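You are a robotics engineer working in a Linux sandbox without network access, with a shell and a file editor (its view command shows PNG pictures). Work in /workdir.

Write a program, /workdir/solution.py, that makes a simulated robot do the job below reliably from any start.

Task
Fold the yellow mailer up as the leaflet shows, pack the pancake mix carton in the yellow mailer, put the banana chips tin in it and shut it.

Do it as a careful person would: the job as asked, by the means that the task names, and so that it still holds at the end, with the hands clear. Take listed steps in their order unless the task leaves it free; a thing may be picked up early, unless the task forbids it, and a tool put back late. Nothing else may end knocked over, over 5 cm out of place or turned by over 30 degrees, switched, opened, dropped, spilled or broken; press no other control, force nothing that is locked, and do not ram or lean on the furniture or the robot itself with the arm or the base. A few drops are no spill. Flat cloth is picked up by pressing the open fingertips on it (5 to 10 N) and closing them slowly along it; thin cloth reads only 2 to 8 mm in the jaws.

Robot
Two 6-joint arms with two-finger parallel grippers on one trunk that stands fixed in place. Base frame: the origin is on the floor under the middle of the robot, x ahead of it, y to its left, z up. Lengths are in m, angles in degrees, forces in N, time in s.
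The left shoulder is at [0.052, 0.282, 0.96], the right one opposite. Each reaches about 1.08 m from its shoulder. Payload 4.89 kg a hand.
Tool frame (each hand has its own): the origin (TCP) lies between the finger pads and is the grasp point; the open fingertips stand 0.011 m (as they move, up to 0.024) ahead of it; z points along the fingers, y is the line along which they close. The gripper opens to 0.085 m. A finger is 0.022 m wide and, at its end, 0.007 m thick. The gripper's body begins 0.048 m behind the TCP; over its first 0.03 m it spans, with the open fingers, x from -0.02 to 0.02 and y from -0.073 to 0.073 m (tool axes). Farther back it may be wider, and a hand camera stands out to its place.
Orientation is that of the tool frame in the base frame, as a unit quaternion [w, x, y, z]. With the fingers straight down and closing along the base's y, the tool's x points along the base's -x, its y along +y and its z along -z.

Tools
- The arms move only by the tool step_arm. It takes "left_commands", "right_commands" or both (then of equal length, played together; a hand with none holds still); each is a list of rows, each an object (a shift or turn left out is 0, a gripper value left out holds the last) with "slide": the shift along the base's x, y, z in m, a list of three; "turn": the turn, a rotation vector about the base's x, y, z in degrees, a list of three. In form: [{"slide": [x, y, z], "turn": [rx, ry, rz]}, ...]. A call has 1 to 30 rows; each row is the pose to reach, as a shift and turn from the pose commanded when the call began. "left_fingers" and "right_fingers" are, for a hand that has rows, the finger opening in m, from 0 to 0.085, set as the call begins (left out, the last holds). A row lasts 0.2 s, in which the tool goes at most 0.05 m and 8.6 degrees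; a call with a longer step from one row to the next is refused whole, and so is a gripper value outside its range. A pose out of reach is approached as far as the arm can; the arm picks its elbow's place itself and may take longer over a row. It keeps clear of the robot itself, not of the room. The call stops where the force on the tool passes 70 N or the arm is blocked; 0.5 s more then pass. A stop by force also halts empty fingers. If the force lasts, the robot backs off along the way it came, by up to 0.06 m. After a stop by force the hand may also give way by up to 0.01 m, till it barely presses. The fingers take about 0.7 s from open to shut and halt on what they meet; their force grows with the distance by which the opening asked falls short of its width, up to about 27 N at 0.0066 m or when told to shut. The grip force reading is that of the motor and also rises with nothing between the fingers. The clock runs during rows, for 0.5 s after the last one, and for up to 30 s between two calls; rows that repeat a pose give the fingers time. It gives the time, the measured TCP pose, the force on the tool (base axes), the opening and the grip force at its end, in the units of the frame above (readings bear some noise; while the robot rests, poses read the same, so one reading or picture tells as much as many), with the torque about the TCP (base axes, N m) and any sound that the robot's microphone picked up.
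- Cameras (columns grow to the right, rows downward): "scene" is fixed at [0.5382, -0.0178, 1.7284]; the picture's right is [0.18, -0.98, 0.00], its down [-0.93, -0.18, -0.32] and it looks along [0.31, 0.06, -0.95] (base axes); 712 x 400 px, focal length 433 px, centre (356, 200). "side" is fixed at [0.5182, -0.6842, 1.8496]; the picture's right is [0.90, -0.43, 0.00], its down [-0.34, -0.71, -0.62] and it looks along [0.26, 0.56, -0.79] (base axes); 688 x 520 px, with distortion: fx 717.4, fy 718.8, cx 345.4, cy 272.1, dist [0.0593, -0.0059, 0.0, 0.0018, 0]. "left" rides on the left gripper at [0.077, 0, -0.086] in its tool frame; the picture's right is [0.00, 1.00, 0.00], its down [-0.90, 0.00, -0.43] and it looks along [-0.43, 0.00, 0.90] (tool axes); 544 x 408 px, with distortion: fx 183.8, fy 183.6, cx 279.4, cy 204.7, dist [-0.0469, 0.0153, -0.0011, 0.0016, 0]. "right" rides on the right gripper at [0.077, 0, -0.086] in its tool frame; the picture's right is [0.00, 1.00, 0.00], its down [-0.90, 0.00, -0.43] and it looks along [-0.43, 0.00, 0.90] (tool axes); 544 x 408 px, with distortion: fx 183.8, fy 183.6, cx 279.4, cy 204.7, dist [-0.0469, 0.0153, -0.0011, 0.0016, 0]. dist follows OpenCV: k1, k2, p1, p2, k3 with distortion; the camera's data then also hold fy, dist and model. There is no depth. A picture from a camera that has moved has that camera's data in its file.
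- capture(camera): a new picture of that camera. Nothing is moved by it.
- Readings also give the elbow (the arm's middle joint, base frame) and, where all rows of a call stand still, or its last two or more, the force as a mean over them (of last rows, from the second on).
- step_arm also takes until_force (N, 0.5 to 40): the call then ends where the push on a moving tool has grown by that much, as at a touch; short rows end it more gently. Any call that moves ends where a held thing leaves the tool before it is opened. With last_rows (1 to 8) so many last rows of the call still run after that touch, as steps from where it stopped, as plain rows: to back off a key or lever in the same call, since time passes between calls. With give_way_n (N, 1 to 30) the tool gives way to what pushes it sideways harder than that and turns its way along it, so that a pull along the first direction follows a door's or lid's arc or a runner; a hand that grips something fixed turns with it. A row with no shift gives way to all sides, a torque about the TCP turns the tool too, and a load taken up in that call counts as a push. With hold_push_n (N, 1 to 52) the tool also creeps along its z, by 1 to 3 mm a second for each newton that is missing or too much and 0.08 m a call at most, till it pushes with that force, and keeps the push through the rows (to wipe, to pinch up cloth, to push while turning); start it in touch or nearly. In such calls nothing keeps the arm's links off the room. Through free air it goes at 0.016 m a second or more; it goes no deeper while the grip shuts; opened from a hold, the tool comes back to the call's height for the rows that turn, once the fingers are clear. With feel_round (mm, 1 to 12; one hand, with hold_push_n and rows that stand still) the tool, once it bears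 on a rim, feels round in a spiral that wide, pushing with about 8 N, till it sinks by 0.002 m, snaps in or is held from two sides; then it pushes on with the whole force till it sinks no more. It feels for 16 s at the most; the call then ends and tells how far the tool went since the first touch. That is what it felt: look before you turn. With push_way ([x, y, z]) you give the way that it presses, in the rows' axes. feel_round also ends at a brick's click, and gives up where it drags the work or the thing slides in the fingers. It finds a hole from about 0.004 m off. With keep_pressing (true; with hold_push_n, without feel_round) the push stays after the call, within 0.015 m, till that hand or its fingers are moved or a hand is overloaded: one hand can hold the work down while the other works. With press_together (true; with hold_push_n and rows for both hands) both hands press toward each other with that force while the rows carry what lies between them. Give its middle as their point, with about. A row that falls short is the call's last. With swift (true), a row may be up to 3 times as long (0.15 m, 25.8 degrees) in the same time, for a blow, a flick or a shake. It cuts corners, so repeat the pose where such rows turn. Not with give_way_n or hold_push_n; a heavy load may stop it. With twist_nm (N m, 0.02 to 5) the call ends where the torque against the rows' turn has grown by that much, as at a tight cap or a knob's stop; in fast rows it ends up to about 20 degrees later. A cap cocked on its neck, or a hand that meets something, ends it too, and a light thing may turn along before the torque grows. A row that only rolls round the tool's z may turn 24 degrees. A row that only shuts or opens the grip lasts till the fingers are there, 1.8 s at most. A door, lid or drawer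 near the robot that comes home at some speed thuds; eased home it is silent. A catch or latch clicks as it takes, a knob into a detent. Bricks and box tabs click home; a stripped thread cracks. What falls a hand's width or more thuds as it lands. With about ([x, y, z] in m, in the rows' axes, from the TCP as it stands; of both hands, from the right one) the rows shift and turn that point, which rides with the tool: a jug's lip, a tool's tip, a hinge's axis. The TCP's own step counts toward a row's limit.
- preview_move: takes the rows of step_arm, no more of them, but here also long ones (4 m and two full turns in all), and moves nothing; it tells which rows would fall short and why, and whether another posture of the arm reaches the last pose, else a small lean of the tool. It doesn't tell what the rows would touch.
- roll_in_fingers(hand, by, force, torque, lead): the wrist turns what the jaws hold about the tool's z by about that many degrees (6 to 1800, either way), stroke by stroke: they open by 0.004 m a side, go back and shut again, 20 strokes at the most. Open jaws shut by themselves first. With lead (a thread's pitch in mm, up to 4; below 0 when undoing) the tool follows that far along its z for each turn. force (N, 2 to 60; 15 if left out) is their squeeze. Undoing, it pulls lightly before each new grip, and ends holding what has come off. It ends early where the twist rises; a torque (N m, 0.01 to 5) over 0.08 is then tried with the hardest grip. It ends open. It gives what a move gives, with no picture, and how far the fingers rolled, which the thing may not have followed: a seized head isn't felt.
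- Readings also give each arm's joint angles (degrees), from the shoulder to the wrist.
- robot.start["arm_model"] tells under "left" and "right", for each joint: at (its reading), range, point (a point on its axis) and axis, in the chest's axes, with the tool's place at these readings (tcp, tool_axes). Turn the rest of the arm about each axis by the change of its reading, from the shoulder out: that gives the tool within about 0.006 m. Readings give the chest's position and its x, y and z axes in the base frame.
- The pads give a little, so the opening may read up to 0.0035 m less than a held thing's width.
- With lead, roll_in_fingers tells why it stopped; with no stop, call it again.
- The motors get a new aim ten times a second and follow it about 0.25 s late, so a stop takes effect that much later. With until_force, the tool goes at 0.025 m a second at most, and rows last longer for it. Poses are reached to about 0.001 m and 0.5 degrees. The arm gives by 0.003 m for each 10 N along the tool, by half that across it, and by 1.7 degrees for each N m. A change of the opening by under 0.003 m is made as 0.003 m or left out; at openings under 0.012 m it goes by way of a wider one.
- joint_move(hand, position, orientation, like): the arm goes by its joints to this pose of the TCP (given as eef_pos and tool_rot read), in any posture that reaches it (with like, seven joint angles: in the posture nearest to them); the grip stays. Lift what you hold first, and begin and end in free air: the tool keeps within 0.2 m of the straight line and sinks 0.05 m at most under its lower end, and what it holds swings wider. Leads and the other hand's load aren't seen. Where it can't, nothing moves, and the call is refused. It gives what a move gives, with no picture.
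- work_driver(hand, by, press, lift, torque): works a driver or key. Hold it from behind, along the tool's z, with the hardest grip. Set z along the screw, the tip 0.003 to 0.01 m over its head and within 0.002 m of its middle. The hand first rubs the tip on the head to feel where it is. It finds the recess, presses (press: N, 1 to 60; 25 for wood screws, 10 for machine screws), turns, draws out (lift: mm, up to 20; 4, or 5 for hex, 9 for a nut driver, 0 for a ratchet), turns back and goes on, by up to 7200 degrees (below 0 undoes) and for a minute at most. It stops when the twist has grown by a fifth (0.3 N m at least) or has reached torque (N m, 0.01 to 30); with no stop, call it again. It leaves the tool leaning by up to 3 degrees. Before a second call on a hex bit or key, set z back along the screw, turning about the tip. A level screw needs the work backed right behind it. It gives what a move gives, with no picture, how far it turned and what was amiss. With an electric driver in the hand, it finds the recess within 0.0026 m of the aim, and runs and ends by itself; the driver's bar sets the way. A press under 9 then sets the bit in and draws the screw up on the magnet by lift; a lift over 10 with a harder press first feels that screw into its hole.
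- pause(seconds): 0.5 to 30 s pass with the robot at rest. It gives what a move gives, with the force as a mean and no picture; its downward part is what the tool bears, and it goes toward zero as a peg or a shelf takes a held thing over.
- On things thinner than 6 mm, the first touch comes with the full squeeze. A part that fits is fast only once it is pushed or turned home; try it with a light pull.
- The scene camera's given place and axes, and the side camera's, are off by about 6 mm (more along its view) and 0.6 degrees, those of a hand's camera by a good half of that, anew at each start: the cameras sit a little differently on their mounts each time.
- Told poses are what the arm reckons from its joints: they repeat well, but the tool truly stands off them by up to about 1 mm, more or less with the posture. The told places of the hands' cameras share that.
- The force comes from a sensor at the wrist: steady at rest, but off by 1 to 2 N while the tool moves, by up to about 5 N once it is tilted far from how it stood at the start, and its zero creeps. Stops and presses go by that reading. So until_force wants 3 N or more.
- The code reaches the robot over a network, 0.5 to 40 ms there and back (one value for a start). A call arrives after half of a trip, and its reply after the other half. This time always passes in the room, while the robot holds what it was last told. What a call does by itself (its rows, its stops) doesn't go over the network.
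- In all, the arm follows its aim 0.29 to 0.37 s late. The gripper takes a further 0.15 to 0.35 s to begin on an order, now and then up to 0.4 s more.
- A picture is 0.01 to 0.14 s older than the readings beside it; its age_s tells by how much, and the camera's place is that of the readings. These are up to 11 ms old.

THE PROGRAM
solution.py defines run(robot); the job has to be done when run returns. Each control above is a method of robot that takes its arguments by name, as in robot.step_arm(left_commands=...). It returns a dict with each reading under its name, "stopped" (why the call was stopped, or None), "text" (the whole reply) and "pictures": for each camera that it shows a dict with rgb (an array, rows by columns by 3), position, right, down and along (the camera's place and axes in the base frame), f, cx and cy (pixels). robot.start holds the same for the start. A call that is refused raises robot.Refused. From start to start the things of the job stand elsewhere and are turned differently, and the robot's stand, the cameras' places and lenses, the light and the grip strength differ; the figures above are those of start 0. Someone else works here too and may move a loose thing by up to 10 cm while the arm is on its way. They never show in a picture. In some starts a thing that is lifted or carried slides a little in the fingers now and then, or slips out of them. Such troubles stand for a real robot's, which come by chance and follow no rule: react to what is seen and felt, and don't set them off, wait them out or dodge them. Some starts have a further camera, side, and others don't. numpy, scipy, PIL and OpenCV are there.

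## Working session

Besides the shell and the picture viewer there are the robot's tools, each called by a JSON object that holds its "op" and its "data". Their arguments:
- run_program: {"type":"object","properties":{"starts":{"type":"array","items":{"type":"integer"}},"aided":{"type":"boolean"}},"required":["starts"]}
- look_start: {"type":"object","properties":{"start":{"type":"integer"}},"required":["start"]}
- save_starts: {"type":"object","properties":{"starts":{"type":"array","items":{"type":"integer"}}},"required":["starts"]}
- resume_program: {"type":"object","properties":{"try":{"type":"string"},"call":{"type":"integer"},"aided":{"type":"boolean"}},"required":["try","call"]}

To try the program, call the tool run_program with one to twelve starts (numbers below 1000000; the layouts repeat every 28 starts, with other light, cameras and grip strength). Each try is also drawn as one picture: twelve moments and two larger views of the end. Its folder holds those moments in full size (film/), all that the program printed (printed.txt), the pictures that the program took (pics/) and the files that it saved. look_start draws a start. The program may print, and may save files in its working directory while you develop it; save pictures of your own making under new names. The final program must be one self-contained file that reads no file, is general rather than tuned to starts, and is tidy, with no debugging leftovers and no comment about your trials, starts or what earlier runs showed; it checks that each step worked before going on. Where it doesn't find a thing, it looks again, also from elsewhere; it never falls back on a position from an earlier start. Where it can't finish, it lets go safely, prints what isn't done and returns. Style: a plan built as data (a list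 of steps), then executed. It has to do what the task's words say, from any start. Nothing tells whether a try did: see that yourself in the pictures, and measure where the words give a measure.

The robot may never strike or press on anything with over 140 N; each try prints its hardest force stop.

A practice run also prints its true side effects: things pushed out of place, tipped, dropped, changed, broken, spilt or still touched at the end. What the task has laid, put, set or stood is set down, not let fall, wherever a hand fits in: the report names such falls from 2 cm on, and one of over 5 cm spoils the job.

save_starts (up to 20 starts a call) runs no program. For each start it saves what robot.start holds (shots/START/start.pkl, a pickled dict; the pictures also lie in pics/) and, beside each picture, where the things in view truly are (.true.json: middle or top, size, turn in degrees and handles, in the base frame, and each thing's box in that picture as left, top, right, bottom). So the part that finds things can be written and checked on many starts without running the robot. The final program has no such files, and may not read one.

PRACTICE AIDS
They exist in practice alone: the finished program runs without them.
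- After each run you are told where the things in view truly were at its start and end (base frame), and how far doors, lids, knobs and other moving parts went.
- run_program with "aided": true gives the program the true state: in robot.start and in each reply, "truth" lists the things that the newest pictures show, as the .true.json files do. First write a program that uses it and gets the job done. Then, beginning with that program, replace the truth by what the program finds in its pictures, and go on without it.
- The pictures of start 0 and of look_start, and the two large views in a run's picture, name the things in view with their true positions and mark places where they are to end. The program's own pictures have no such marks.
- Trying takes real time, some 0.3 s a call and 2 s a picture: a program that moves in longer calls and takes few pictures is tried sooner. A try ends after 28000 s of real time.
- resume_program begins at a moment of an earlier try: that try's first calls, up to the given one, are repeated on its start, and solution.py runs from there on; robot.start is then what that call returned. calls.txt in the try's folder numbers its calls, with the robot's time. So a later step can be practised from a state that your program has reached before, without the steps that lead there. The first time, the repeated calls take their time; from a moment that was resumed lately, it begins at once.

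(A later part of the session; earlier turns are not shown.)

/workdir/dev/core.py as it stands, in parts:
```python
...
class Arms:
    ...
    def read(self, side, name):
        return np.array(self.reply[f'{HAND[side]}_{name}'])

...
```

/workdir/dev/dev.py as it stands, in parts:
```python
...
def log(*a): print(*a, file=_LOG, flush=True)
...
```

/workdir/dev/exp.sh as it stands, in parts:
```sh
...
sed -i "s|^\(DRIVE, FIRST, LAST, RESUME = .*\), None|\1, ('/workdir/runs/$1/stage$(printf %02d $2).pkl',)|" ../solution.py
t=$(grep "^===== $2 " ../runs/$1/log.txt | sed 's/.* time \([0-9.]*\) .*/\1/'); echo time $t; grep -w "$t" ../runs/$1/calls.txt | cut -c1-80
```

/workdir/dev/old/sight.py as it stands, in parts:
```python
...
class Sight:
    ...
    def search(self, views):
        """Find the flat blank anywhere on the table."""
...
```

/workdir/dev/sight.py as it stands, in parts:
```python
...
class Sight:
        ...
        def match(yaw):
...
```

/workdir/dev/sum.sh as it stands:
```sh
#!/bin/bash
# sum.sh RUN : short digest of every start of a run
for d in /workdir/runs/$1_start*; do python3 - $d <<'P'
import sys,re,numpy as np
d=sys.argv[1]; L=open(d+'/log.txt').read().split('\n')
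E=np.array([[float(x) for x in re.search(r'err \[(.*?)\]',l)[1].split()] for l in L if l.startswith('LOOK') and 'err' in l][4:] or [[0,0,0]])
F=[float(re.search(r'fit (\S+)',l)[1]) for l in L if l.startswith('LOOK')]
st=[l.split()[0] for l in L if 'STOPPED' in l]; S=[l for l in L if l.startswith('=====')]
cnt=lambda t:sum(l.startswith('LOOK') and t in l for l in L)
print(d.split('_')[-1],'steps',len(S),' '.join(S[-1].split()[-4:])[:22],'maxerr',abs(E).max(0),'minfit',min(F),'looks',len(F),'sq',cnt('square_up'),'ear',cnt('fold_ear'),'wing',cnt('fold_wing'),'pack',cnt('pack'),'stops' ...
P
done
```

{"op": "run_program", "data": {"starts": [52,55,57,64,68,70]}}

```text
start 52: the program ran to its end; ended at 538 s after 492 calls; force stops 0; side effects: none; picture: runs/026_start52/film.png
truly, at the start (base frame, m): yellow mailer middle [0.786, -0.066, 0.741], turned -109.0 degrees; pancake mix carton middle [0.854, 0.33, 0.75], turned -63.0 degrees; yellow mailer inside top [0.79, -0.068, 0.743], turned -109.0 degrees; banana chips tin middle [0.828, -0.28, 0.749], turned -94.0 degrees; yellow mailer left front ear middle [0.742, 0.064, 0.741], turned to -0.0 degrees (shut 90.0, open 0.0); yellow mailer right inner wall middle [0.725, -0.245, 0.741], turned to 0.0 degrees (shut 90.0, open 0.0); yellow mailer left inner wall middle [0.847, 0.113, 0.741], turned to 0.0 degrees (shut 90.0, open 0.0); yellow mailer left wall top middle [0.836, 0.08, 0.741], turned to 0.0 degrees (shut 90.0, open 0.0); yellow mailer right wall top middle [0.736, -0.213, 0.741], turned to 0.0 degrees (shut 90.0, open 0.0); yellow mailer left outer wall middle [0.825, 0.047, 0.741], turned to -0.0 degrees (shut 90.0, open 0.0); yellow mailer right outer wall middle [0.747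, -0.18, 0.741], turned to -0.0 degrees (shut 90.0, open 0.0); yellow mailer right front ear middle [0.671, -0.142, 0.741], turned to -0.0 degrees (shut 90.0, open 0.0); yellow mailer front wall middle [0.705, -0.039, 0.741], turned to 0.0 degrees (shut 90.0, open 0.0); yellow mailer right back ear middle [0.83, -0.196, 0.741], turned to 0.0 degrees (shut 90.0, open 0.0); yellow mailer left back ear middle [0.901, 0.009, 0.741], turned to 0.0 degrees (shut 90.0, open 0.0); yellow mailer right lid wing middle [0.914, -0.216, 0.741], turned to 0.0 degrees (shut 90.0, open 0.0)
truly, at the end (base frame, m): yellow mailer right wall top middle [0.72, -0.046, 0.804], turned to 92.4 degrees (shut 90.0, open 0.0); yellow mailer right outer wall middle [0.72, -0.049, 0.773], turned to 89.6 degrees (shut 90.0, open 0.0); yellow mailer right inner wall middle [0.72, -0.042, 0.773], turned to 86.9 degrees (shut 90.0, open 0.0); yellow mailer right lid wing middle [0.721, -0.036, 0.779], turned to 95.4 degrees (shut 90.0, open 0.0); yellow mailer left wall top middle [0.721, 0.124, 0.804], turned to 92.4 degrees (shut 90.0, open 0.0); yellow mailer left outer wall middle [0.721, 0.128, 0.773], turned to 89.6 degrees (shut 90.0, open 0.0); yellow mailer left lid wing middle [0.722, 0.114, 0.779], turned to 94.6 degrees (shut 90.0, open 0.0); yellow mailer left inner wall middle [0.721, 0.121, 0.773], turned to 87.0 degrees (shut 90.0, open 0.0); yellow mailer lid middle [0.721, 0.039, 0.802], turned to 91.5 degrees (shut 90.0, open 0.0); yellow mailer front wall middle [0.666, 0.04, 0.773], turned to 89.4 degrees (shut 90.0, open 0.0); yellow mailer back wall middle [0.774, 0.039, 0.773], turned to 91.0 degrees (shut 90.0, open 0.0)
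truly, parts that move: yellow mailer left front ear turns from 90 (shut) to 0 (open) degrees: -0 at the start, -68 to 150.6 on the way, 89.5 at the end; yellow mailer right inner wall turns from 90 (shut) to 0 (open) degrees: 0 at the start, 0 to 109.5 on the way, 86.9 at the end; yellow mailer left inner wall turns from 90 (shut) to 0 (open) degrees: 0 at the start, 0 to 100.8 on the way, 87 at the end; yellow mailer left wall top turns from 90 (shut) to 0 (open) degrees: 0 at the start, 0 to 99.5 on the way, 92.4 at the end; yellow mailer right wall top turns from 90 (shut) to 0 (open) degrees: 0 at the start, -0.1 to 93.6 on the way, 92.4 at the end; yellow mailer left outer wall turns from 90 (shut) to 0 (open) degrees: -0 at the start, -0 to 90.4 on the way, 89.6 at the end; yellow mailer right outer wall turns from 90 (shut) to 0 (open) degrees: -0 at the start, -0 to 90.4 on the way, 89.6 at the end; yellow mailer right front ear turns from 90 (shut) to 0 (open) degrees: -0 at the start, -68 to 147.8 on the way, 89.5 at the end
The mailer is folded, packed and shut.

start 55: the program ran to its end; ended at 533 s after 487 calls; force stops 0; side effects: none; picture: runs/026_start55/film.png
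truly, at the start (base frame, m): yellow mailer middle [0.705, 0.034, 0.741], turned -106.0 degrees; pancake mix carton middle [0.828, 0.385, 0.75], turned -129.0 degrees; yellow mailer inside top [0.709, 0.032, 0.743], turned -106.0 degrees; banana chips tin middle [0.797, -0.277, 0.749], turned -116.0 degrees; yellow mailer left front ear middle [0.654, 0.161, 0.741], turned to -0.0 degrees (shut 90.0, open 0.0); yellow mailer left inner wall middle [0.758, 0.215, 0.741], turned to 0.0 degrees (shut 90.0, open 0.0); yellow mailer left wall top middle [0.748, 0.182, 0.741], turned to 0.0 degrees (shut 90.0, open 0.0); yellow mailer left outer wall middle [0.738, 0.149, 0.741], turned to -0.0 degrees (shut 90.0, open 0.0); yellow mailer front wall middle [0.623, 0.057, 0.741], turned to 0.0 degrees (shut 90.0, open 0.0); yellow mailer right inner wall middle [0.652, -0.148, 0.741], turned to 0.0 degrees (shut 90.0, open 0.0); yellow mailer right wall top middle [0.662, -0.115, 0.741], turned to 0.0 degrees (shut 90.0, open 0.0); yellow mailer left back ear middle [0.816, 0.115, 0.741], turned to 0.0 degrees (shut 90.0, open 0.0); yellow mailer right outer wall middle [0.672, -0.082, 0.741], turned to -0.0 degrees (shut 90.0, open 0.0); yellow mailer right back ear middle [0.756, -0.094, 0.741], turned to 0.0 degrees (shut 90.0, open 0.0); yellow mailer right front ear middle [0.594, -0.048, 0.741], turned to -0.0 degrees (shut 90.0, open 0.0); yellow mailer back wall middle [0.787, 0.01, 0.741], turned to -0.0 degrees (shut 90.0, open 0.0)
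truly, at the end (base frame, m): yellow mailer right wall top middle [0.659, -0.048, 0.804], turned to 93.7 degrees (shut 90.0, open 0.0); yellow mailer right outer wall middle [0.659, -0.051, 0.773], turned to 89.6 degrees (shut 90.0, open 0.0); yellow mailer right inner wall middle [0.659, -0.044, 0.773], turned to 85.7 degrees (shut 90.0, open 0.0); yellow mailer right lid wing middle [0.66, -0.038, 0.779], turned to 95.0 degrees (shut 90.0, open 0.0); yellow mailer left wall top middle [0.665, 0.123, 0.804], turned to 93.7 degrees (shut 90.0, open 0.0); yellow mailer left outer wall middle [0.665, 0.126, 0.773], turned to 89.6 degrees (shut 90.0, open 0.0); yellow mailer left lid wing middle [0.666, 0.112, 0.779], turned to 95.0 degrees (shut 90.0, open 0.0); yellow mailer left inner wall middle [0.665, 0.119, 0.773], turned to 85.6 degrees (shut 90.0, open 0.0); yellow mailer lid middle [0.662, 0.037, 0.802], turned to 91.3 degrees (shut 90.0, open 0.0); yellow mailer front wall middle [0.608, 0.04, 0.773], turned to 89.2 degrees (shut 90.0, open 0.0); yellow mailer back wall middle [0.715, 0.035, 0.773], turned to 91.2 degrees (shut 90.0, open 0.0)
truly, parts that move: yellow mailer left front ear turns from 90 (shut) to 0 (open) degrees: -0 at the start, -71 to 154.3 on the way, 89.5 at the end; yellow mailer left inner wall turns from 90 (shut) to 0 (open) degrees: 0 at the start, 0 to 102.4 on the way, 85.6 at the end; yellow mailer left wall top turns from 90 (shut) to 0 (open) degrees: 0 at the start, 0 to 99.5 on the way, 93.7 at the end; yellow mailer left outer wall turns from 90 (shut) to 0 (open) degrees: -0 at the start, -0 to 90.4 on the way, 89.6 at the end; yellow mailer front wall turns from 90 (shut) to 0 (open) degrees: 0 at the start, -2.8 to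 158.8 on the way, 89.2 at the end; yellow mailer right inner wall turns from 90 (shut) to 0 (open) degrees: 0 at the start, 0 to 104.6 on the way, 85.7 at the end; yellow mailer right wall top turns from 90 (shut) to 0 (open) degrees: 0 at the start, -0.1 to 95.5 on the way, 93.7 at the end; yellow mailer left back ear turns from 90 (shut) to 0 (open) degrees: 0 at the start, -52.1 to 152 on the way, 89.5 at the end
The mailer is folded, packed and shut.

start 57: the program ran to its end; ended at 524 s after 430 calls; force stops 0; side effects: none; picture: runs/026_start57/film.png
truly, at the start (base frame, m): yellow mailer middle [0.694, -0.023, 0.741], turned -95.0 degrees; pancake mix carton middle [0.813, 0.389, 0.75], turned 162.0 degrees; yellow mailer inside top [0.698, -0.024, 0.743], turned -95.0 degrees; banana chips tin middle [0.814, -0.264, 0.749], turned -77.0 degrees; yellow mailer right inner wall middle [0.678, -0.212, 0.741], turned to 0.0 degrees (shut 90.0, open 0.0); yellow mailer right wall top middle [0.681, -0.178, 0.741], turned to 0.0 degrees (shut 90.0, open 0.0); yellow mailer right outer wall middle [0.684, -0.143, 0.741], turned to -0.0 degrees (shut 90.0, open 0.0); yellow mailer right back ear middle [0.769, -0.139, 0.741], turned to 0.0 degrees (shut 90.0, open 0.0); yellow mailer right lid wing middle [0.855, -0.137, 0.741], turned to 0.0 degrees (shut 90.0, open 0.0); yellow mailer right front ear middle [0.601, -0.125, 0.741], turned to -0.0 degrees (shut 90.0, open 0.0); yellow mailer left inner wall middle [0.71, 0.165, 0.741], turned to 0.0 degrees (shut 90.0, open 0.0); yellow mailer left front ear middle [0.619, 0.092, 0.741], turned to -0.0 degrees (shut 90.0, open 0.0); yellow mailer left wall top middle [0.707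, 0.131, 0.741], turned to 0.0 degrees (shut 90.0, open 0.0); yellow mailer left outer wall middle [0.704, 0.096, 0.741], turned to -0.0 degrees (shut 90.0, open 0.0); yellow mailer back wall middle [0.779, -0.03, 0.741], turned to -0.0 degrees (shut 90.0, open 0.0); yellow mailer lid middle [0.863, -0.038, 0.741], turned to -0.0 degrees (shut 90.0, open 0.0)
truly, at the end (base frame, m): yellow mailer right wall top middle [0.665, -0.048, 0.805], turned to 89.5 degrees (shut 90.0, open 0.0); yellow mailer right outer wall middle [0.665, -0.051, 0.773], turned to 89.6 degrees (shut 90.0, open 0.0); yellow mailer right inner wall middle [0.665, -0.044, 0.774], turned to 89.8 degrees (shut 90.0, open 0.0); yellow mailer right lid wing middle [0.667, -0.037, 0.779], turned to 95.5 degrees (shut 90.0, open 0.0); yellow mailer left wall top middle [0.668, 0.123, 0.804], turned to 92.7 degrees (shut 90.0, open 0.0); yellow mailer left outer wall middle [0.668, 0.126, 0.773], turned to 89.6 degrees (shut 90.0, open 0.0); yellow mailer left lid wing middle [0.669, 0.112, 0.779], turned to 95.8 degrees (shut 90.0, open 0.0); yellow mailer left inner wall middle [0.668, 0.119, 0.773], turned to 86.7 degrees (shut 90.0, open 0.0); yellow mailer lid middle [0.667, 0.038, 0.802], turned to 91.5 degrees (shut 90.0, open 0.0); yellow mailer front wall middle [0.612, 0.038, 0.773], turned to 89.4 degrees (shut 90.0, open 0.0); yellow mailer back wall middle [0.72, 0.037, 0.773], turned to 91.0 degrees (shut 90.0, open 0.0)
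truly, parts that move: yellow mailer right inner wall turns from 90 (shut) to 0 (open) degrees: 0 at the start, 0 to 118.6 on the way, 89.8 at the end; yellow mailer right wall top turns from 90 (shut) to 0 (open) degrees: 0 at the start, -0.1 to 90.8 on the way, 89.5 at the end; yellow mailer right outer wall turns from 90 (shut) to 0 (open) degrees: -0 at the start, -0 to 90.4 on the way, 89.6 at the end; yellow mailer right back ear turns from 90 (shut) to 0 (open) degrees: 0 at the start, -47.9 to 150.9 on the way, 89.5 at the end; yellow mailer right lid wing turns from 90 (shut) to 0 (open) degrees: 0 at the start, 0 to 161.3 on the way, 95.5 at the end; yellow mailer right front ear turns from 90 (shut) to 0 (open) degrees: -0 at the start, -68.1 to 147.9 on the way, 89.5 at the end; yellow mailer left inner wall turns from 90 (shut) to 0 (open) degrees: 0 at the start, 0 to 109.7 on the way, 86.7 at the end; yellow mailer left front ear turns from 90 (shut) to 0 (open) degrees: -0 at the start, -68.1 to 148.4 on the way, 89.5 at the end
The mailer is folded, packed and shut.

start 64: the program ran to its end; ended at 502 s after 419 calls; force stops 0; side effects: none; picture: runs/026_start64/film.png
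truly, at the start (base frame, m): yellow mailer middle [0.775, 0.111, 0.741], turned -125.0 degrees; pancake mix carton middle [0.833, 0.476, 0.75], turned -30.0 degrees; yellow mailer inside top [0.778, 0.109, 0.743], turned -125.0 degrees; banana chips tin middle [0.819, -0.185, 0.749], turned -93.0 degrees; yellow mailer right inner wall middle [0.666, -0.044, 0.741], turned to 0.0 degrees (shut 90.0, open 0.0); yellow mailer left front ear middle [0.769, 0.248, 0.741], turned to -0.0 degrees (shut 90.0, open 0.0); yellow mailer front wall middle [0.706, 0.16, 0.741], turned to 0.0 degrees (shut 90.0, open 0.0); yellow mailer right wall top middle [0.686, -0.016, 0.741], turned to 0.0 degrees (shut 90.0, open 0.0); yellow mailer right outer wall middle [0.706, 0.013, 0.741], turned to -0.0 degrees (shut 90.0, open 0.0); yellow mailer right front ear middle [0.644, 0.071, 0.741], turned to -0.0 degrees (shut 90.0, open 0.0); yellow mailer right back ear middle [0.781, -0.027, 0.741], turned to 0.0 degrees (shut 90.0, open 0.0); yellow mailer left outer wall middle [0.844, 0.209, 0.741], turned to -0.0 degrees (shut 90.0, open 0.0); yellow mailer left wall top middle [0.865, 0.237, 0.741], turned to 0.0 degrees (shut 90.0, open 0.0); yellow mailer left inner wall middle [0.884, 0.265, 0.741], turned to 0.0 degrees (shut 90.0, open 0.0); yellow mailer right lid wing middle [0.856, -0.069, 0.741], turned to 0.0 degrees (shut 90.0, open 0.0)
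truly, at the end (base frame, m): yellow mailer right wall top middle [0.722, -0.002, 0.804], turned to 93.5 degrees (shut 90.0, open 0.0); yellow mailer right outer wall middle [0.722, -0.005, 0.773], turned to 89.6 degrees (shut 90.0, open 0.0); yellow mailer right inner wall middle [0.722, 0.002, 0.773], turned to 85.8 degrees (shut 90.0, open 0.0); yellow mailer right lid wing middle [0.723, 0.009, 0.779], turned to 95.7 degrees (shut 90.0, open 0.0); yellow mailer left wall top middle [0.723, 0.169, 0.805], turned to 90.3 degrees (shut 90.0, open 0.0); yellow mailer left outer wall middle [0.723, 0.172, 0.773], turned to 89.6 degrees (shut 90.0, open 0.0); yellow mailer left lid wing middle [0.724, 0.158, 0.779], turned to 94.8 degrees (shut 90.0, open 0.0); yellow mailer left inner wall middle [0.723, 0.165, 0.774], turned to 89.1 degrees (shut 90.0, open 0.0); yellow mailer lid middle [0.723, 0.083, 0.802], turned to 91.5 degrees (shut 90.0, open 0.0); yellow mailer front wall middle [0.668, 0.084, 0.773], turned to 89.4 degrees (shut 90.0, open 0.0); yellow mailer back wall middle [0.776, 0.083, 0.773], turned to 91.0 degrees (shut 90.0, open 0.0)
truly, parts that move: yellow mailer right inner wall turns from 90 (shut) to 0 (open) degrees: 0 at the start, 0 to 106.1 on the way, 85.8 at the end; yellow mailer left front ear turns from 90 (shut) to 0 (open) degrees: -0 at the start, -68.5 to 151 on the way, 89.5 at the end; yellow mailer front wall turns from 90 (shut) to 0 (open) degrees: 0 at the start, -2.9 to 158.1 on the way, 89.4 at the end; yellow mailer right wall top turns from 90 (shut) to 0 (open) degrees: 0 at the start, -0.1 to 94.6 on the way, 93.5 at the end; yellow mailer right outer wall turns from 90 (shut) to 0 (open) degrees: -0 at the start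, -0 to 90.4 on the way, 89.6 at the end; yellow mailer right front ear turns from 90 (shut) to 0 (open) degrees: -0 at the start, -68.5 to 148.4 on the way, 89.5 at the end; yellow mailer right back ear turns from 90 (shut) to 0 (open) degrees: 0 at the start, -52.5 to 150.6 on the way, 89.5 at the end; yellow mailer left outer wall turns from 90 (shut) to 0 (open) degrees: -0 at the start, -0 to 90.4 on the way, 89.6 at the end
The mailer is folded, packed and shut.

start 68: the program ran to its end; ended at 494 s after 426 calls; force stops 0; side effects: none; picture: runs/026_start68/film.png
truly, at the start (base frame, m): yellow mailer middle [0.714, -0.095, 0.741], turned -101.0 degrees; pancake mix carton middle [0.812, 0.296, 0.75], turned 62.0 degrees; yellow mailer inside top [0.718, -0.096, 0.743], turned -101.0 degrees; banana chips tin middle [0.806, -0.305, 0.749], turned -83.0 degrees; yellow mailer right inner wall middle [0.678, -0.281, 0.741], turned to 0.0 degrees (shut 90.0, open 0.0); yellow mailer right wall top middle [0.684, -0.247, 0.741], turned to 0.0 degrees (shut 90.0, open 0.0); yellow mailer right outer wall middle [0.691, -0.213, 0.741], turned to -0.0 degrees (shut 90.0, open 0.0); yellow mailer right back ear middle [0.776, -0.218, 0.741], turned to 0.0 degrees (shut 90.0, open 0.0); yellow mailer right lid wing middle [0.861, -0.226, 0.741], turned to 0.0 degrees (shut 90.0, open 0.0); yellow mailer right front ear middle [0.611, -0.186, 0.741], turned to -0.0 degrees (shut 90.0, open 0.0); yellow mailer left inner wall middle [0.751, 0.09, 0.741], turned to 0.0 degrees (shut 90.0, open 0.0); yellow mailer back wall middle [0.798, -0.112, 0.741], turned to -0.0 degrees (shut 90.0, open 0.0); yellow mailer left wall top middle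 [0.744, 0.057, 0.741], turned to 0.0 degrees (shut 90.0, open 0.0); yellow mailer lid middle [0.88, -0.128, 0.741], turned to -0.0 degrees (shut 90.0, open 0.0); yellow mailer left front ear middle [0.653, 0.028, 0.741], turned to -0.0 degrees (shut 90.0, open 0.0); yellow mailer front wall middle [0.631, -0.079, 0.741], turned to 0.0 degrees (shut 90.0, open 0.0)
truly, at the end (base frame, m): yellow mailer right wall top middle [0.665, -0.047, 0.804], turned to 92.8 degrees (shut 90.0, open 0.0); yellow mailer right outer wall middle [0.665, -0.05, 0.773], turned to 89.6 degrees (shut 90.0, open 0.0); yellow mailer right inner wall middle [0.665, -0.043, 0.773], turned to 86.5 degrees (shut 90.0, open 0.0); yellow mailer right lid wing middle [0.666, -0.036, 0.779], turned to 95.5 degrees (shut 90.0, open 0.0); yellow mailer left wall top middle [0.664, 0.124, 0.805], turned to 89.4 degrees (shut 90.0, open 0.0); yellow mailer left outer wall middle [0.664, 0.127, 0.773], turned to 89.6 degrees (shut 90.0, open 0.0); yellow mailer left lid wing middle [0.665, 0.113, 0.779], turned to 96.9 degrees (shut 90.0, open 0.0); yellow mailer left inner wall middle [0.664, 0.12, 0.774], turned to 90.0 degrees (shut 90.0, open 0.0); yellow mailer lid middle [0.665, 0.038, 0.802], turned to 91.5 degrees (shut 90.0, open 0.0); yellow mailer front wall middle [0.61, 0.038, 0.773], turned to 89.4 degrees (shut 90.0, open 0.0); yellow mailer back wall middle [0.718, 0.039, 0.773], turned to 91.0 degrees (shut 90.0, open 0.0)
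truly, parts that move: yellow mailer right inner wall turns from 90 (shut) to 0 (open) degrees: 0 at the start, 0 to 106.3 on the way, 86.5 at the end; yellow mailer right wall top turns from 90 (shut) to 0 (open) degrees: 0 at the start, -0.1 to 93.2 on the way, 92.8 at the end; yellow mailer right outer wall turns from 90 (shut) to 0 (open) degrees: -0 at the start, -0 to 90.4 on the way, 89.6 at the end; yellow mailer right back ear turns from 90 (shut) to 0 (open) degrees: 0 at the start, -51.4 to 148.5 on the way, 89.5 at the end; yellow mailer right lid wing turns from 90 (shut) to 0 (open) degrees: 0 at the start, 0 to 161.3 on the way, 95.5 at the end; yellow mailer right front ear turns from 90 (shut) to 0 (open) degrees: -0 at the start, -68.2 to 152.4 on the way, 89.5 at the end; yellow mailer left inner wall turns from 90 (shut) to 0 (open) degrees: 0 at the start, 0 to 100.1 on the way, 90 at the end; yellow mailer back wall turns from 90 (shut) to 0 (open) degrees: -0 at the start, -0.3 to 152.9 on the way, 91 at the end
The mailer is folded, packed and shut.

start 70: the program ran to its end; ended at 505 s after 418 calls; force stops 0; side effects: none; picture: runs/026_start70/film.png
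truly, at the start (base frame, m): yellow mailer middle [0.776, 0.013, 0.741], turned -116.0 degrees; pancake mix carton middle [0.826, 0.336, 0.75], turned 167.0 degrees; yellow mailer inside top [0.78, 0.011, 0.743], turned -116.0 degrees; banana chips tin middle [0.806, -0.268, 0.749], turned -89.0 degrees; yellow mailer left front ear middle [0.749, 0.148, 0.741], turned to -0.0 degrees (shut 90.0, open 0.0); yellow mailer right inner wall middle [0.692, -0.156, 0.741], turned to 0.0 degrees (shut 90.0, open 0.0); yellow mailer right wall top middle [0.707, -0.125, 0.741], turned to 0.0 degrees (shut 90.0, open 0.0); yellow mailer left inner wall middle [0.86, 0.183, 0.741], turned to 0.0 degrees (shut 90.0, open 0.0); yellow mailer left wall top middle [0.845, 0.152, 0.741], turned to 0.0 degrees (shut 90.0, open 0.0); yellow mailer right outer wall middle [0.723, -0.094, 0.741], turned to -0.0 degrees (shut 90.0, open 0.0); yellow mailer left outer wall middle [0.829, 0.121, 0.741], turned to -0.0 degrees (shut 90.0, open 0.0); yellow mailer right front ear middle [0.652, -0.047, 0.741], turned to -0.0 degrees (shut 90.0, open 0.0); yellow mailer front wall middle [0.7, 0.051, 0.741], turned to 0.0 degrees (shut 90.0, open 0.0); yellow mailer right back ear middle [0.803, -0.122, 0.741], turned to 0.0 degrees (shut 90.0, open 0.0); yellow mailer right lid wing middle [0.884, -0.152, 0.741], turned to 0.0 degrees (shut 90.0, open 0.0); yellow mailer left back ear middle [0.9, 0.073, 0.741], turned to 0.0 degrees (shut 90.0, open 0.0)
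truly, at the end (base frame, m): yellow mailer right wall top middle [0.663, -0.044, 0.804], turned to 90.9 degrees (shut 90.0, open 0.0); yellow mailer right outer wall middle [0.663, -0.048, 0.773], turned to 89.6 degrees (shut 90.0, open 0.0); yellow mailer right inner wall middle [0.663, -0.041, 0.773], turned to 88.5 degrees (shut 90.0, open 0.0); yellow mailer right lid wing middle [0.664, -0.034, 0.779], turned to 94.6 degrees (shut 90.0, open 0.0); yellow mailer left wall top middle [0.67, 0.126, 0.804], turned to 91.0 degrees (shut 90.0, open 0.0); yellow mailer left outer wall middle [0.67, 0.129, 0.773], turned to 89.6 degrees (shut 90.0, open 0.0); yellow mailer left lid wing middle [0.671, 0.116, 0.779], turned to 95.3 degrees (shut 90.0, open 0.0); yellow mailer left inner wall middle [0.67, 0.122, 0.773], turned to 88.4 degrees (shut 90.0, open 0.0); yellow mailer lid middle [0.667, 0.041, 0.802], turned to 91.5 degrees (shut 90.0, open 0.0); yellow mailer front wall middle [0.612, 0.043, 0.773], turned to 89.4 degrees (shut 90.0, open 0.0); yellow mailer back wall middle [0.72, 0.038, 0.773], turned to 91.0 degrees (shut 90.0, open 0.0)
truly, parts that move: yellow mailer left front ear turns from 90 (shut) to 0 (open) degrees: -0 at the start, -68.2 to 152.6 on the way, 89.5 at the end; yellow mailer right inner wall turns from 90 (shut) to 0 (open) degrees: 0 at the start, 0 to 107.7 on the way, 88.5 at the end; yellow mailer right wall top turns from 90 (shut) to 0 (open) degrees: 0 at the start, -0.1 to 93 on the way, 90.9 at the end; yellow mailer left inner wall turns from 90 (shut) to 0 (open) degrees: 0 at the start, 0 to 106.3 on the way, 88.4 at the end; yellow mailer left wall top turns from 90 (shut) to 0 (open) degrees: 0 at the start, 0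 to 99.5 on the way, 91 at the end; yellow mailer right outer wall turns from 90 (shut) to 0 (open) degrees: -0 at the start, -0 to 90.4 on the way, 89.6 at the end; yellow mailer left outer wall turns from 90 (shut) to 0 (open) degrees: -0 at the start, -0 to 90.4 on the way, 89.6 at the end; yellow mailer right front ear turns from 90 (shut) to 0 (open) degrees: -0 at the start, -68.2 to 152.7 on the way, 89.5 at the end
The mailer is folded, packed and shut.
```

```bash
cd /workdir/dev; ./sum.sh 026; for s in 52 55; do echo "### $s"; grep -c pinch runs/026_start$s/log.txt 2>/dev/null; grep -n '=====' ../runs/026_start$s/log.txt | cut -c1-70; done; ls ../runs/026_start52 | head -20; ls ../runs/026_start52/film
```

```text
start52 steps 24 edge 651.0 lane 20.0 maxerr [0 0 0] minfit 0.57 looks 52 sq 10 ear 4 wing 6 pack 6 stops ['roll_side_wall:33', 'roll_side_wall:33', 'pack:2', 'pack:2']
start55 steps 24 edge 600.0 lane 20.0 maxerr [0 0 0] minfit 0.58 looks 51 sq 7 ear 4 wing 6 pack 8 stops ['roll_side_wall:33', 'pack:3', 'pack:3', 'pack:3', 'shut_lid:29']
start57 steps 24 edge 602.0 lane 20.0 maxerr [0 0 0] minfit 0.55 looks 44 sq 4 ear 4 wing 6 pack 4 stops ['roll_side_wall:33', 'pack:3']
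start64 steps 24 edge 653.0 lane 81.785 maxerr [0 0 0] minfit 0.59 looks 47 sq 7 ear 4 wing 6 pack 4 stops []
start68 steps 24 edge 600.0 lane 7.7555 maxerr [0 0 0] minfit 0.68 looks 48 sq 7 ear 4 wing 6 pack 4 stops ['roll_side_wall:33']
start70 steps 24 edge 601.0 lane 20.0 maxerr [0 0 0] minfit 0.6 looks 47 sq 7 ear 4 wing 6 pack 4 stops []
### 52
1:===== 0 survey () time 0.0 edge None lane None
9:===== 1 square_up () time 10.4 edge 651.0 lane 20.0
40:===== 2 fold_back_wall () time 49.3 edge 651.0 lane 20.0
60:===== 3 fold_front_wall () time 93.0 edge 651.0 lane 20.0
80:===== 4 fold_ear (1, -1) time 132.3 edge 651.0 lane 20.0
86:===== 5 fold_ear (1, 1) time 149.8 edge 651.0 lane 20.0
92:===== 6 bring_over_edge (1, (1, -1)) time 167.4 edge 651.0 lane 20.
101:===== 7 raise_side_wall (1,) time 176.2 edge 651.0 lane 20.0
108:===== 8 roll_side_wall (1,) time 190.1 edge 651.0 lane 20.0
125:===== 9 change_hands () time 216.2 edge 651.0 lane 20.0
133:===== 10 fold_ear (-1, -1) time 226.9 edge 651.0 lane 20.0
139:===== 11 fold_ear (-1, 1) time 243.3 edge 651.0 lane 20.0
145:===== 12 bring_over_edge (-1, (1,)) time 259.5 edge 651.0 lane 20.
148:===== 13 raise_side_wall (-1,) time 262.6 edge 651.0 lane 20.0
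155:===== 14 roll_side_wall (-1,) time 277.4 edge 651.0 lane 20.0
173:===== 15 slide_back () time 306.0 edge 651.0 lane 20.0
180:===== 16 pack (Thing(name='pancake time 316.2 edge 651.0 lane 20.0
213:===== 17 pack (Thing(name='banana  time 354.8 edge 651.0 lane 20.0
246:===== 18 fold_wing (1,) time 393.3 edge 651.0 lane 20.0
262:===== 19 fold_wing (-1,) time 431.9 edge 651.0 lane 20.0
277:===== 20 hold_corner () time 470.5 edge 651.0 lane 20.0
284:===== 21 fold_tuck_flap () time 480.2 edge 651.0 lane 20.0
294:===== 22 shut_lid () time 501.8 edge 651.0 lane 20.0
304:===== 23 stand_back () time 528.2 edge 651.0 lane 20.0
### 55
1:===== 0 survey () time 0.0 edge None lane None
9:===== 1 square_up () time 8.3 edge 600.0 lane 20.0
31:===== 2 fold_back_wall () time 32.4 edge 600.0 lane 20.0
51:===== 3 fold_front_wall () time 75.7 edge 600.0 lane 20.0
71:===== 4 fold_ear (1, -1) time 114.2 edge 600.0 lane 20.0
77:===== 5 fold_ear (1, 1) time 132.5 edge 600.0 lane 20.0
83:===== 6 bring_over_edge (1, (1, -1)) time 148.2 edge 600.0 lane 20.
91:===== 7 raise_side_wall (1,) time 155.9 edge 600.0 lane 20.0
98:===== 8 roll_side_wall (1,) time 169.7 edge 600.0 lane 20.0
116:===== 9 change_hands () time 196.1 edge 600.0 lane 20.0
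124:===== 10 fold_ear (-1, -1) time 206.0 edge 600.0 lane 20.0
130:===== 11 fold_ear (-1, 1) time 222.5 edge 600.0 lane 20.0
136:===== 12 bring_over_edge (-1, (1,)) time 239.1 edge 600.0 lane 20.
139:===== 13 raise_side_wall (-1,) time 242.2 edge 600.0 lane 20.0
146:===== 14 roll_side_wall (-1,) time 257.0 edge 600.0 lane 20.0
165:===== 15 slide_back () time 287.5 edge 600.0 lane 20.0
172:===== 16 pack (Thing(name='pancake time 294.6 edge 600.0 lane 20.0
192:===== 17 pack (Thing(name='banana  time 323.1 edge 600.0 lane 20.0
246:===== 18 fold_wing (1,) time 388.2 edge 600.0 lane 20.0
261:===== 19 fold_wing (-1,) time 424.7 edge 600.0 lane 20.0
276:===== 20 hold_corner () time 463.6 edge 600.0 lane 20.0
283:===== 21 fold_tuck_flap () time 473.5 edge 600.0 lane 20.0
293:===== 22 shut_lid () time 496.8 edge 600.0 lane 20.0
304:===== 23 stand_back () time 524.4 edge 600.0 lane 20.0
calls.txt
film
film.png
log.txt
look001.pkl
look002.pkl
look003.pkl
look004.pkl
look005.pkl
look006.pkl
look007.pkl
look008.pkl
look009.pkl
look010.pkl
look011.pkl
look012.pkl
look013.pkl
look014.pkl
look015.pkl
look016.pkl
00_0s.png
01_48s.png
02_124s.png
03_243s.png
04_312s.png
05_333s.png
06_368s.png
07_374s.png
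08_423s.png
09_463s.png
10_480s.png
11_538s.png
```

View /workdir/runs/026_start52/film.png

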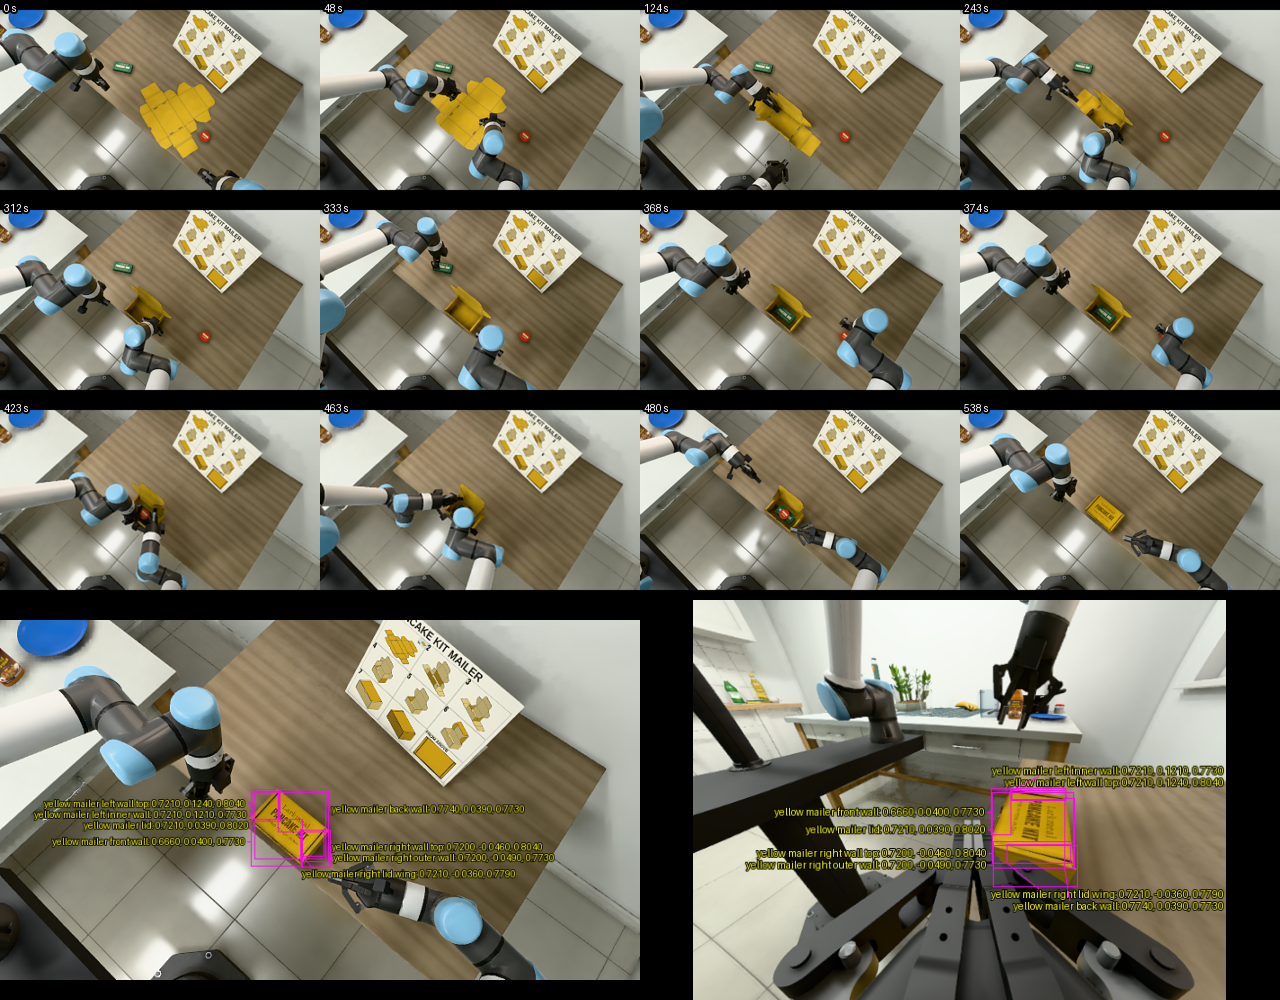

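```bash
cd /workdir; for s in 52 55; do echo "#### $s"; sed -n '/===== 16/,/===== 18/p' runs/026_start$s/log.txt | sed 's/the commanded pose.*//' | cut -c1-170; done; grep -h 'roll_side_wall:33.*STOPPED' runs/026_start*/log.txt | cut -c1-200; sed -n '/===== 1 /,/===== 2 /p' runs/026_start52/log.txt | grep LOOK
```

```text
#### 52
===== 16 pack (Thing(name='pancake time 316.2 edge 651.0 lane 20.0
  FIND green 0 (array([854.8, 329.5, 740. ]), 117)
  pack:2 |  |  L0,0,0 R0,0,-1 w80.3,30.0 
  FIND green 0 (array([854.4, 329.5, 740. ]), 117)
  pack:2 |  |  L0,0,1 R1,0,0 w80.3,30.0 
  FIND green 0 (array([854.7, 329.1, 740. ]), 117)
  pack:2 |  |  L-1,0,0 R1,0,0 w80.3,30.0 
  FIND green 0 (array([854.7, 329. , 740. ]), 117)
  pack:2 |  |  L-1,0,0 R0,0,0 w54.9,30.0 
  pack:2 |  |  L0,0,0 R0,0,0 w53.2,30.0 STOPPED stopped in row 2 (left hand): the held thing left the tool; 
  pack:2 |  |  L-1,0,0 R0,0,0 w80.3,30.0 
  pack:2 |  |  L-1,1,0 R0,0,-1 w80.3,30.0 
LOOK 43 pack:5 [716.7  39.  269.7]  fit 0.87
  FIND green 2.9 (array([853.5, 329.8, 742.9]), 118)
  FIND green 0 (array([854.2, 328.9, 740. ]), 118)
  pack:2 |  |  L-1,0,0 R1,0,-1 w80.3,30.0 
  FIND green 0 (array([854.1, 329.3, 740. ]), 117)
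  pack:2 |  |  L0,0,0 R0,0,0 w80.3,30.0 
  FIND green 0 (array([854.3, 328.9, 740. ]), 117)
  pack:2 |  |  L-2,0,0 R0,0,0 w80.3,30.0 
  FIND green 0 (array([854.3, 329. , 740. ]), 117)
  pack:2 |  |  L-1,1,0 R0,0,0 w54.9,30.0 
  pack:2 |  |  L-1,0,-2 R0,0,0 w54.9,30.0 
  pack:3 |  |  L-1,0,-1 R1,0,0 w54.9,30.0 
LOOK 48 pack:3 [716.9  39.4 269.7]  fit 0.86
  FIND green 30 (array([722.6, 248.5, 770. ]), 90)
  pack:3 |  |  L-1,1,0 R1,-1,-1 w54.9,30.0 
  pack:3 |  |  L0,-1,0 R1,-1,-1 w54.9,30.0 
  pack:3 |  |  L0,-1,1 R1,-1,-1 w60.5,30.0 
  pack:3 |  |  L-1,0,-1 R0,0,-1 w60.5,30.0 
LOOK 49 pack:3 [720.8  38.9 269.1]  fit 0.88
  FIND green 2.9 (array([719.2,  39.3, 742.9]), 90)
  pack:3 |  |  L0,1,0 R1,-1,0 w60.5,30.0 
===== 17 pack (Thing(name='banana  time 354.8 edge 651.0 lane 20.0
  FIND red 0 (array([ 830. , -281.5,  740. ]), 90)
  pack:2 |  |  L-1,1,0 R0,0,0 w60.5,80.3 
  FIND red 0 (array([ 829.3, -281.1,  740. ]), 0)
  pack:2 |  |  L-1,0,0 R1,0,-1 w60.5,80.3 
  FIND red 0 (array([ 829.3, -279.9,  740. ]), 135)
  pack:2 |  |  L0,0,0 R1,0,1 w60.5,80.3 
  FIND red 0 (array([ 829.2, -280.6,  740. ]), 146)
  pack:2 |  |  L0,0,0 R1,0,1 w60.5,53.6 
  pack:2 |  |  L0,0,0 R1,0,0 w60.5,49.7 STOPPED stopped in row 2 (right hand): the held thing left the tool; 
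  pack:2 |  |  L-1,0,0 R1,0,0 w60.5,80.9 
  pack:2 |  |  L-1,0,0 R1,1,0 w60.5,80.9 
LOOK 54 pack:5 [720.1  39.3 269.6]  fit 0.74
  FIND red 22.9 (array([ 820.7, -283.9,  762.9]), 0)
  FIND red 0 (array([ 829.1, -283.2,  740. ]), 0)
  pack:2 |  |  L0,-1,0 R1,0,0 w60.5,80.9 
  FIND red 0 (array([ 829.8, -283.6,  740. ]), 135)
  pack:2 |  |  L-1,0,1 R1,0,0 w60.5,80.9 
  FIND red 0 (array([ 829.7, -283.3,  740. ]), 135)
  pack:2 |  |  L-1,0,1 R0,0,0 w60.5,80.9 
  FIND red 0 (array([ 829.6, -282.9,  740. ]), 135)
  pack:2 |  |  L-1,0,1 R1,0,0 w60.5,53.2 
  pack:2 |  |  L-1,0,0 R1,0,-1 w60.5,53.2 
  pack:3 |  |  L-1,1,0 R1,0,0 w60.5,53.2 
LOOK 59 pack:3 [720.   39.1 269.7]  fit 0.75
  FIND red 30 (array([ 716.7, -171.5,  770. ]), 135)
  pack:3 |  |  L-1,0,0 R1,0,0 w60.5,53.2 
  pack:3 |  |  L0,0,0 R1,0,0 w60.5,53.2 
  pack:3 |  |  L-1,0,-1 R1,0,0 w60.5,64.0 
  pack:3 |  |  L-1,-1,0 R1,0,0 w60.5,64.0 
LOOK 60 pack:3 [719.9  38.6 269.6]  fit 0.57
  FIND red 22.9 (array([716.1,  39.3, 762.9]), 90)
  pack:3 |  |  L-1,0,0 R0,0,0 w60.5,64.0 
===== 18 fold_wing (1,) time 393.3 edge 651.0 lane 20.0
#### 55
===== 16 pack (Thing(name='pancake time 294.6 edge 600.0 lane 20.0
  FIND green 0 (array([826.5, 384.9, 740. ]), 51)
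  pack:2 |  |  L0,0,1 R0,0,2 w80.7,30.3 
  FIND green 0 (array([827.3, 384.7, 740. ]), 51)
  pack:2 |  |  L1,0,0 R0,0,2 w80.7,30.3 
  FIND green 0 (array([827.1, 384.7, 740. ]), 51)
  pack:2 |  |  L1,0,0 R0,0,2 w80.7,30.3 
  FIND green 0 (array([827.2, 384.6, 740. ]), 51)
  pack:2 |  |  L1,-1,0 R0,0,2 w54.8,30.3 
  pack:2 |  |  L1,0,-1 R0,0,2 w54.8,30.3 
  pack:3 |  |  L0,0,-1 R0,0,2 w54.8,30.3 
LOOK 40 pack:3 [663.8  39.2 269.1]  fit 0.87
  FIND green 30 (array([662.7, 259.9, 770. ]), 90)
  pack:3 |  |  L0,-1,-1 R0,0,2 w54.8,30.3 
  pack:3 |  |  L0,0,2 R0,0,1 w54.8,30.3 STOPPED stopped in row 3 (left hand): the force on the tool changed by as much as was asked; 
  pack:3 |  |  L1,-1,3 R0,0,1 w59.9,30.3 
  pack:3 |  |  L1,-1,0 R0,0,1 w60.3,30.3 
LOOK 41 pack:3 [664.1  38.9 269.3]  fit 0.89
  FIND green 2.9 (array([663.7,  28.1, 742.9]), 90)
  pack:3 |  |  L1,-1,0 R0,0,1 w60.3,30.3 
===== 17 pack (Thing(name='banana  time 323.1 edge 600.0 lane 20.0
  FIND red 0 (array([ 797.8, -276.2,  740. ]), 90)
  pack:2 |  |  L1,0,0 R0,0,2 w60.3,79.9 
  FIND red 0 (array([ 797.1, -277.9,  740. ]), 0)
  pack:2 |  |  L1,0,0 R0,1,2 w60.3,79.9 
  FIND red 0 (array([ 797.4, -278.7,  740. ]), 0)
  pack:2 |  |  L0,0,0 R0,0,2 w60.3,79.9 
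  FIND red 0 (array([ 797.2, -278.7,  740. ]), 0)
  pack:2 |  |  L0,0,0 R0,0,2 w60.3,53.3 
  pack:2 |  |  L0,0,0 R0,0,1 w60.3,53.3 
  pack:3 |  |  L1,-1,0 R0,0,2 w60.3,50.0 STOPPED stopped in row 5 (right hand): the held thing left the tool; 
  pack:3 |  |  L1,-1,0 R0,0,2 w60.3,64.0 
  pack:3 |  |  L1,0,0 R0,1,1 w60.3,64.0 
LOOK 46 pack:3 [661.9  39.3 269.6]  fit 0.84
  FIND red 22.9 (array([ 753.1, -215.3,  762.9]), 90)
  pack:3 |  |  L1,-1,0 R0,0,1 w60.3,64.0 
LOOK 47 pack:5 [661.9  39.  269.2]  fit 0.85
  FIND red 22.9 (array([ 753.5, -237.2,  762.9]), 90)
  FIND red 0 (array([ 758.9, -243.5,  740. ]), 162)
  pack:2 |  |  L1,-1,0 R0,0,2 w60.3,79.9 
  FIND red 0 (array([ 757.1, -246.1,  740. ]), 135)
  pack:2 |  |  L1,0,0 R0,0,2 w60.3,79.9 
  FIND red 0 (array([ 757.3, -246.1,  740. ]), 135)
  pack:2 |  |  L0,0,0 R0,0,2 w60.3,79.9 
  FIND red 0 (array([ 756.7, -245.8,  740. ]), 0)
  pack:2 |  |  L0,0,0 R0,0,2 w60.3,52.9 
  pack:2 |  |  L0,0,0 R0,0,2 w60.3,52.9 
  pack:3 |  |  L0,0,0 R1,0,1 w60.3,50.0 STOPPED stopped in row 4 (right hand): the held thing left the tool; 
  pack:3 |  |  L0,0,1 R0,0,2 w60.3,64.0 
  pack:3 |  |  L1,-1,0 R0,0,1 w60.3,64.0 
LOOK 52 pack:3 [661.7  39.3 269.5]  fit 0.87
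  FIND red 22.9 (array([ 669.7, -189.9,  762.9]), 0)
  pack:3 |  |  L0,-1,0 R0,0,1 w60.3,64.0 
LOOK 53 pack:5 [661.8  39.  269.2]  fit 0.87
  FIND red 22.9 (array([ 679.3, -184.7,  762.9]), 180)
  FIND red 0 (array([ 682.1, -192. ,  740. ]), 0)
  pack:2 |  |  L0,0,0 R0,0,2 w60.3,79.9 
  FIND red 0 (array([ 682.1, -192.1,  740. ]), 135)
  pack:2 |  |  L0,0,0 R0,0,2 w60.3,79.9 
  FIND red 0 (array([ 681.9, -191.8,  740. ]), 135)
  pack:2 |  |  L0,0,0 R0,0,2 w60.3,79.9 
  FIND red 0 (array([ 681.6, -192.1,  740. ]), 153)
  pack:2 |  |  L1,0,0 R0,0,2 w60.3,52.9 
  pack:2 |  |  L1,0,0 R0,0,0 w60.3,52.9 
  pack:3 |  |  L0,0,0 R0,0,2 w60.3,52.9 
LOOK 58 pack:3 [661.9  39.3 269.3]  fit 0.85
  FIND red 30 (array([ 658.6, -172.6,  770. ]), 135)
  pack:3 |  |  L0,0,0 R1,0,1 w60.3,52.9 
  pack:3 |  |  L1,0,0 R0,0,2 w60.3,52.9 
  pack:3 |  |  L0,0,0 R0,0,2 w60.3,64.4 
  pack:3 |  |  L1,0,0 R0,0,2 w60.3,64.4 
LOOK 59 pack:3 [661.8  38.7 269.4]  fit 0.86
  FIND red 22.9 (array([658.4,  37.9, 762.9]), 0)
  pack:3 |  |  L0,0,0 R0,0,2 w60.3,64.4 
===== 18 fold_wing (1,) time 388.2 edge 600.0 lane 20.0
  roll_side_wall:33 |  |  L-1,0,1 R0,0,-1 w46.0,9.6 STOPPED stopped in row 2 (left hand): the held thing left the tool; the commanded pose is now the measured one
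  roll_side_wall:33 |  |  L-1,0,0 R-1,0,-1 w24.4,9.6 STOPPED stopped in row 2 (left hand): the held thing left the tool; the commanded pose is now the measured one
  roll_side_wall:33 |  |  L-1,-2,0 R-1,-1,2 w0.0,24.1 STOPPED stopped in row 2 (right hand): the held thing left the tool; the commanded pose is now the measured one
  roll_side_wall:33 |  |  L-1,-2,0 R0,0,0 w0.0,34.6 STOPPED stopped in row 2 (right hand): the held thing left the tool; the commanded pose is now the measured one
  roll_side_wall:33 |  |  L1,3,2 R0,0,0 w0.0,23.0 STOPPED stopped in row 2 (right hand): the held thing left the tool; the commanded pose is now the measured one
LOOK 7 square_up:11 [786.6 -66.4 251.1]  fit 0.85
LOOK 8 square_up:20 [786.8 -66.3 251. ]  fit 0.86
LOOK 9 square_up:26 [746.9  -6.8 261.1]  fit 0.95
LOOK 10 square_up:11 [746.8  -6.5 261.1]  fit 0.85
LOOK 11 square_up:20 [746.6  -6.4 261.1]  fit 0.87
LOOK 12 square_up:26 [706.3  23.4 270.6]  fit 0.95
LOOK 13 square_up:11 [706.3  23.3 270.6]  fit 0.91
LOOK 14 square_up:20 [706.1  23.4 270.6]  fit 0.90
LOOK 15 square_up:26 [703.5  20.2 270. ]  fit 0.91
LOOK 16 square_up:11 [703.6  20.3 270. ]  fit 0.91
```

```bash
cd /workdir; python3 - <<'P'
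import glob,re,numpy as np
for d in sorted(glob.glob('runs/0[12][0-9]_start*')):
    if int(d.split('/')[1][:3])<19: continue
    try: L=open(d+'/log.txt').read().split('\n')
    except: continue
    ev=[]
    for col in('green','red'):
        P=[(i,np.array([float(x) for x in re.search(r'array\(\[(.*?)\]',l)[1].split(',')])) for i,l in enumerate(L) if l.startswith('  FIND '+col+' 0 (')]
        for (i,a),(j,b) in zip(P,P[1:]):
            if np.linalg.norm(a-b)>15 and not any('left the tool' in l and 'pack' in l for l in L[i:j]): ev.append('%s moved %d'%(col,np.linalg.norm(a-b)))
    ev+=['slip@'+l.split()[0]+re.search(r'row \d+',l)[0] for l in L if 'left the tool' in l and 'pack' in l]
    for l in L:
        m=re.match(r'  FIND (\w+) 30 \(array\(\[(.*?)\]',l)
        if m:
            y=float(m[2].split(',')[1]); 
    if ev: print(d,ev)
P
grep -h "FIND green 30 (" runs/02[0-6]_start*/log.txt | sed 's/.*array(\[//; s/\].*//' | tr '\n' '|'
```

```text
runs/020_start0 ['red moved 64']
runs/020_start2 ['slip@pack:2row 4']
runs/021_start9 ['slip@pack:3row 5']
runs/025_start45 ['slip@pack:3row 5']
runs/025_start47 ['green moved 55']
runs/026_start52 ['slip@pack:2row 2', 'slip@pack:2row 2']
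runs/026_start55 ['slip@pack:3row 5', 'slip@pack:3row 4']
717.8, 248.5, 770. |715.5, 250.7, 770. |667.3, 250.7, 770. |670.7, 249.9, 770. |664.9, 255.3, 770. |659.8, 266.5, 770. |669.8, 250. , 770. |719.4, 333.2, 770. |665.8, 272.5, 770. |717.5, 250.4, 770. |667.9, 250. , 770. |715.2, 250.7, 770. |668.8, 267.9, 770. |722.6, 248.5, 770. |662.7, 259.9, 770. |670.7, 259.4, 770. |722.2, 294.9, 770. |668.5, 250. , 770. |670.7, 247. , 770. |
```

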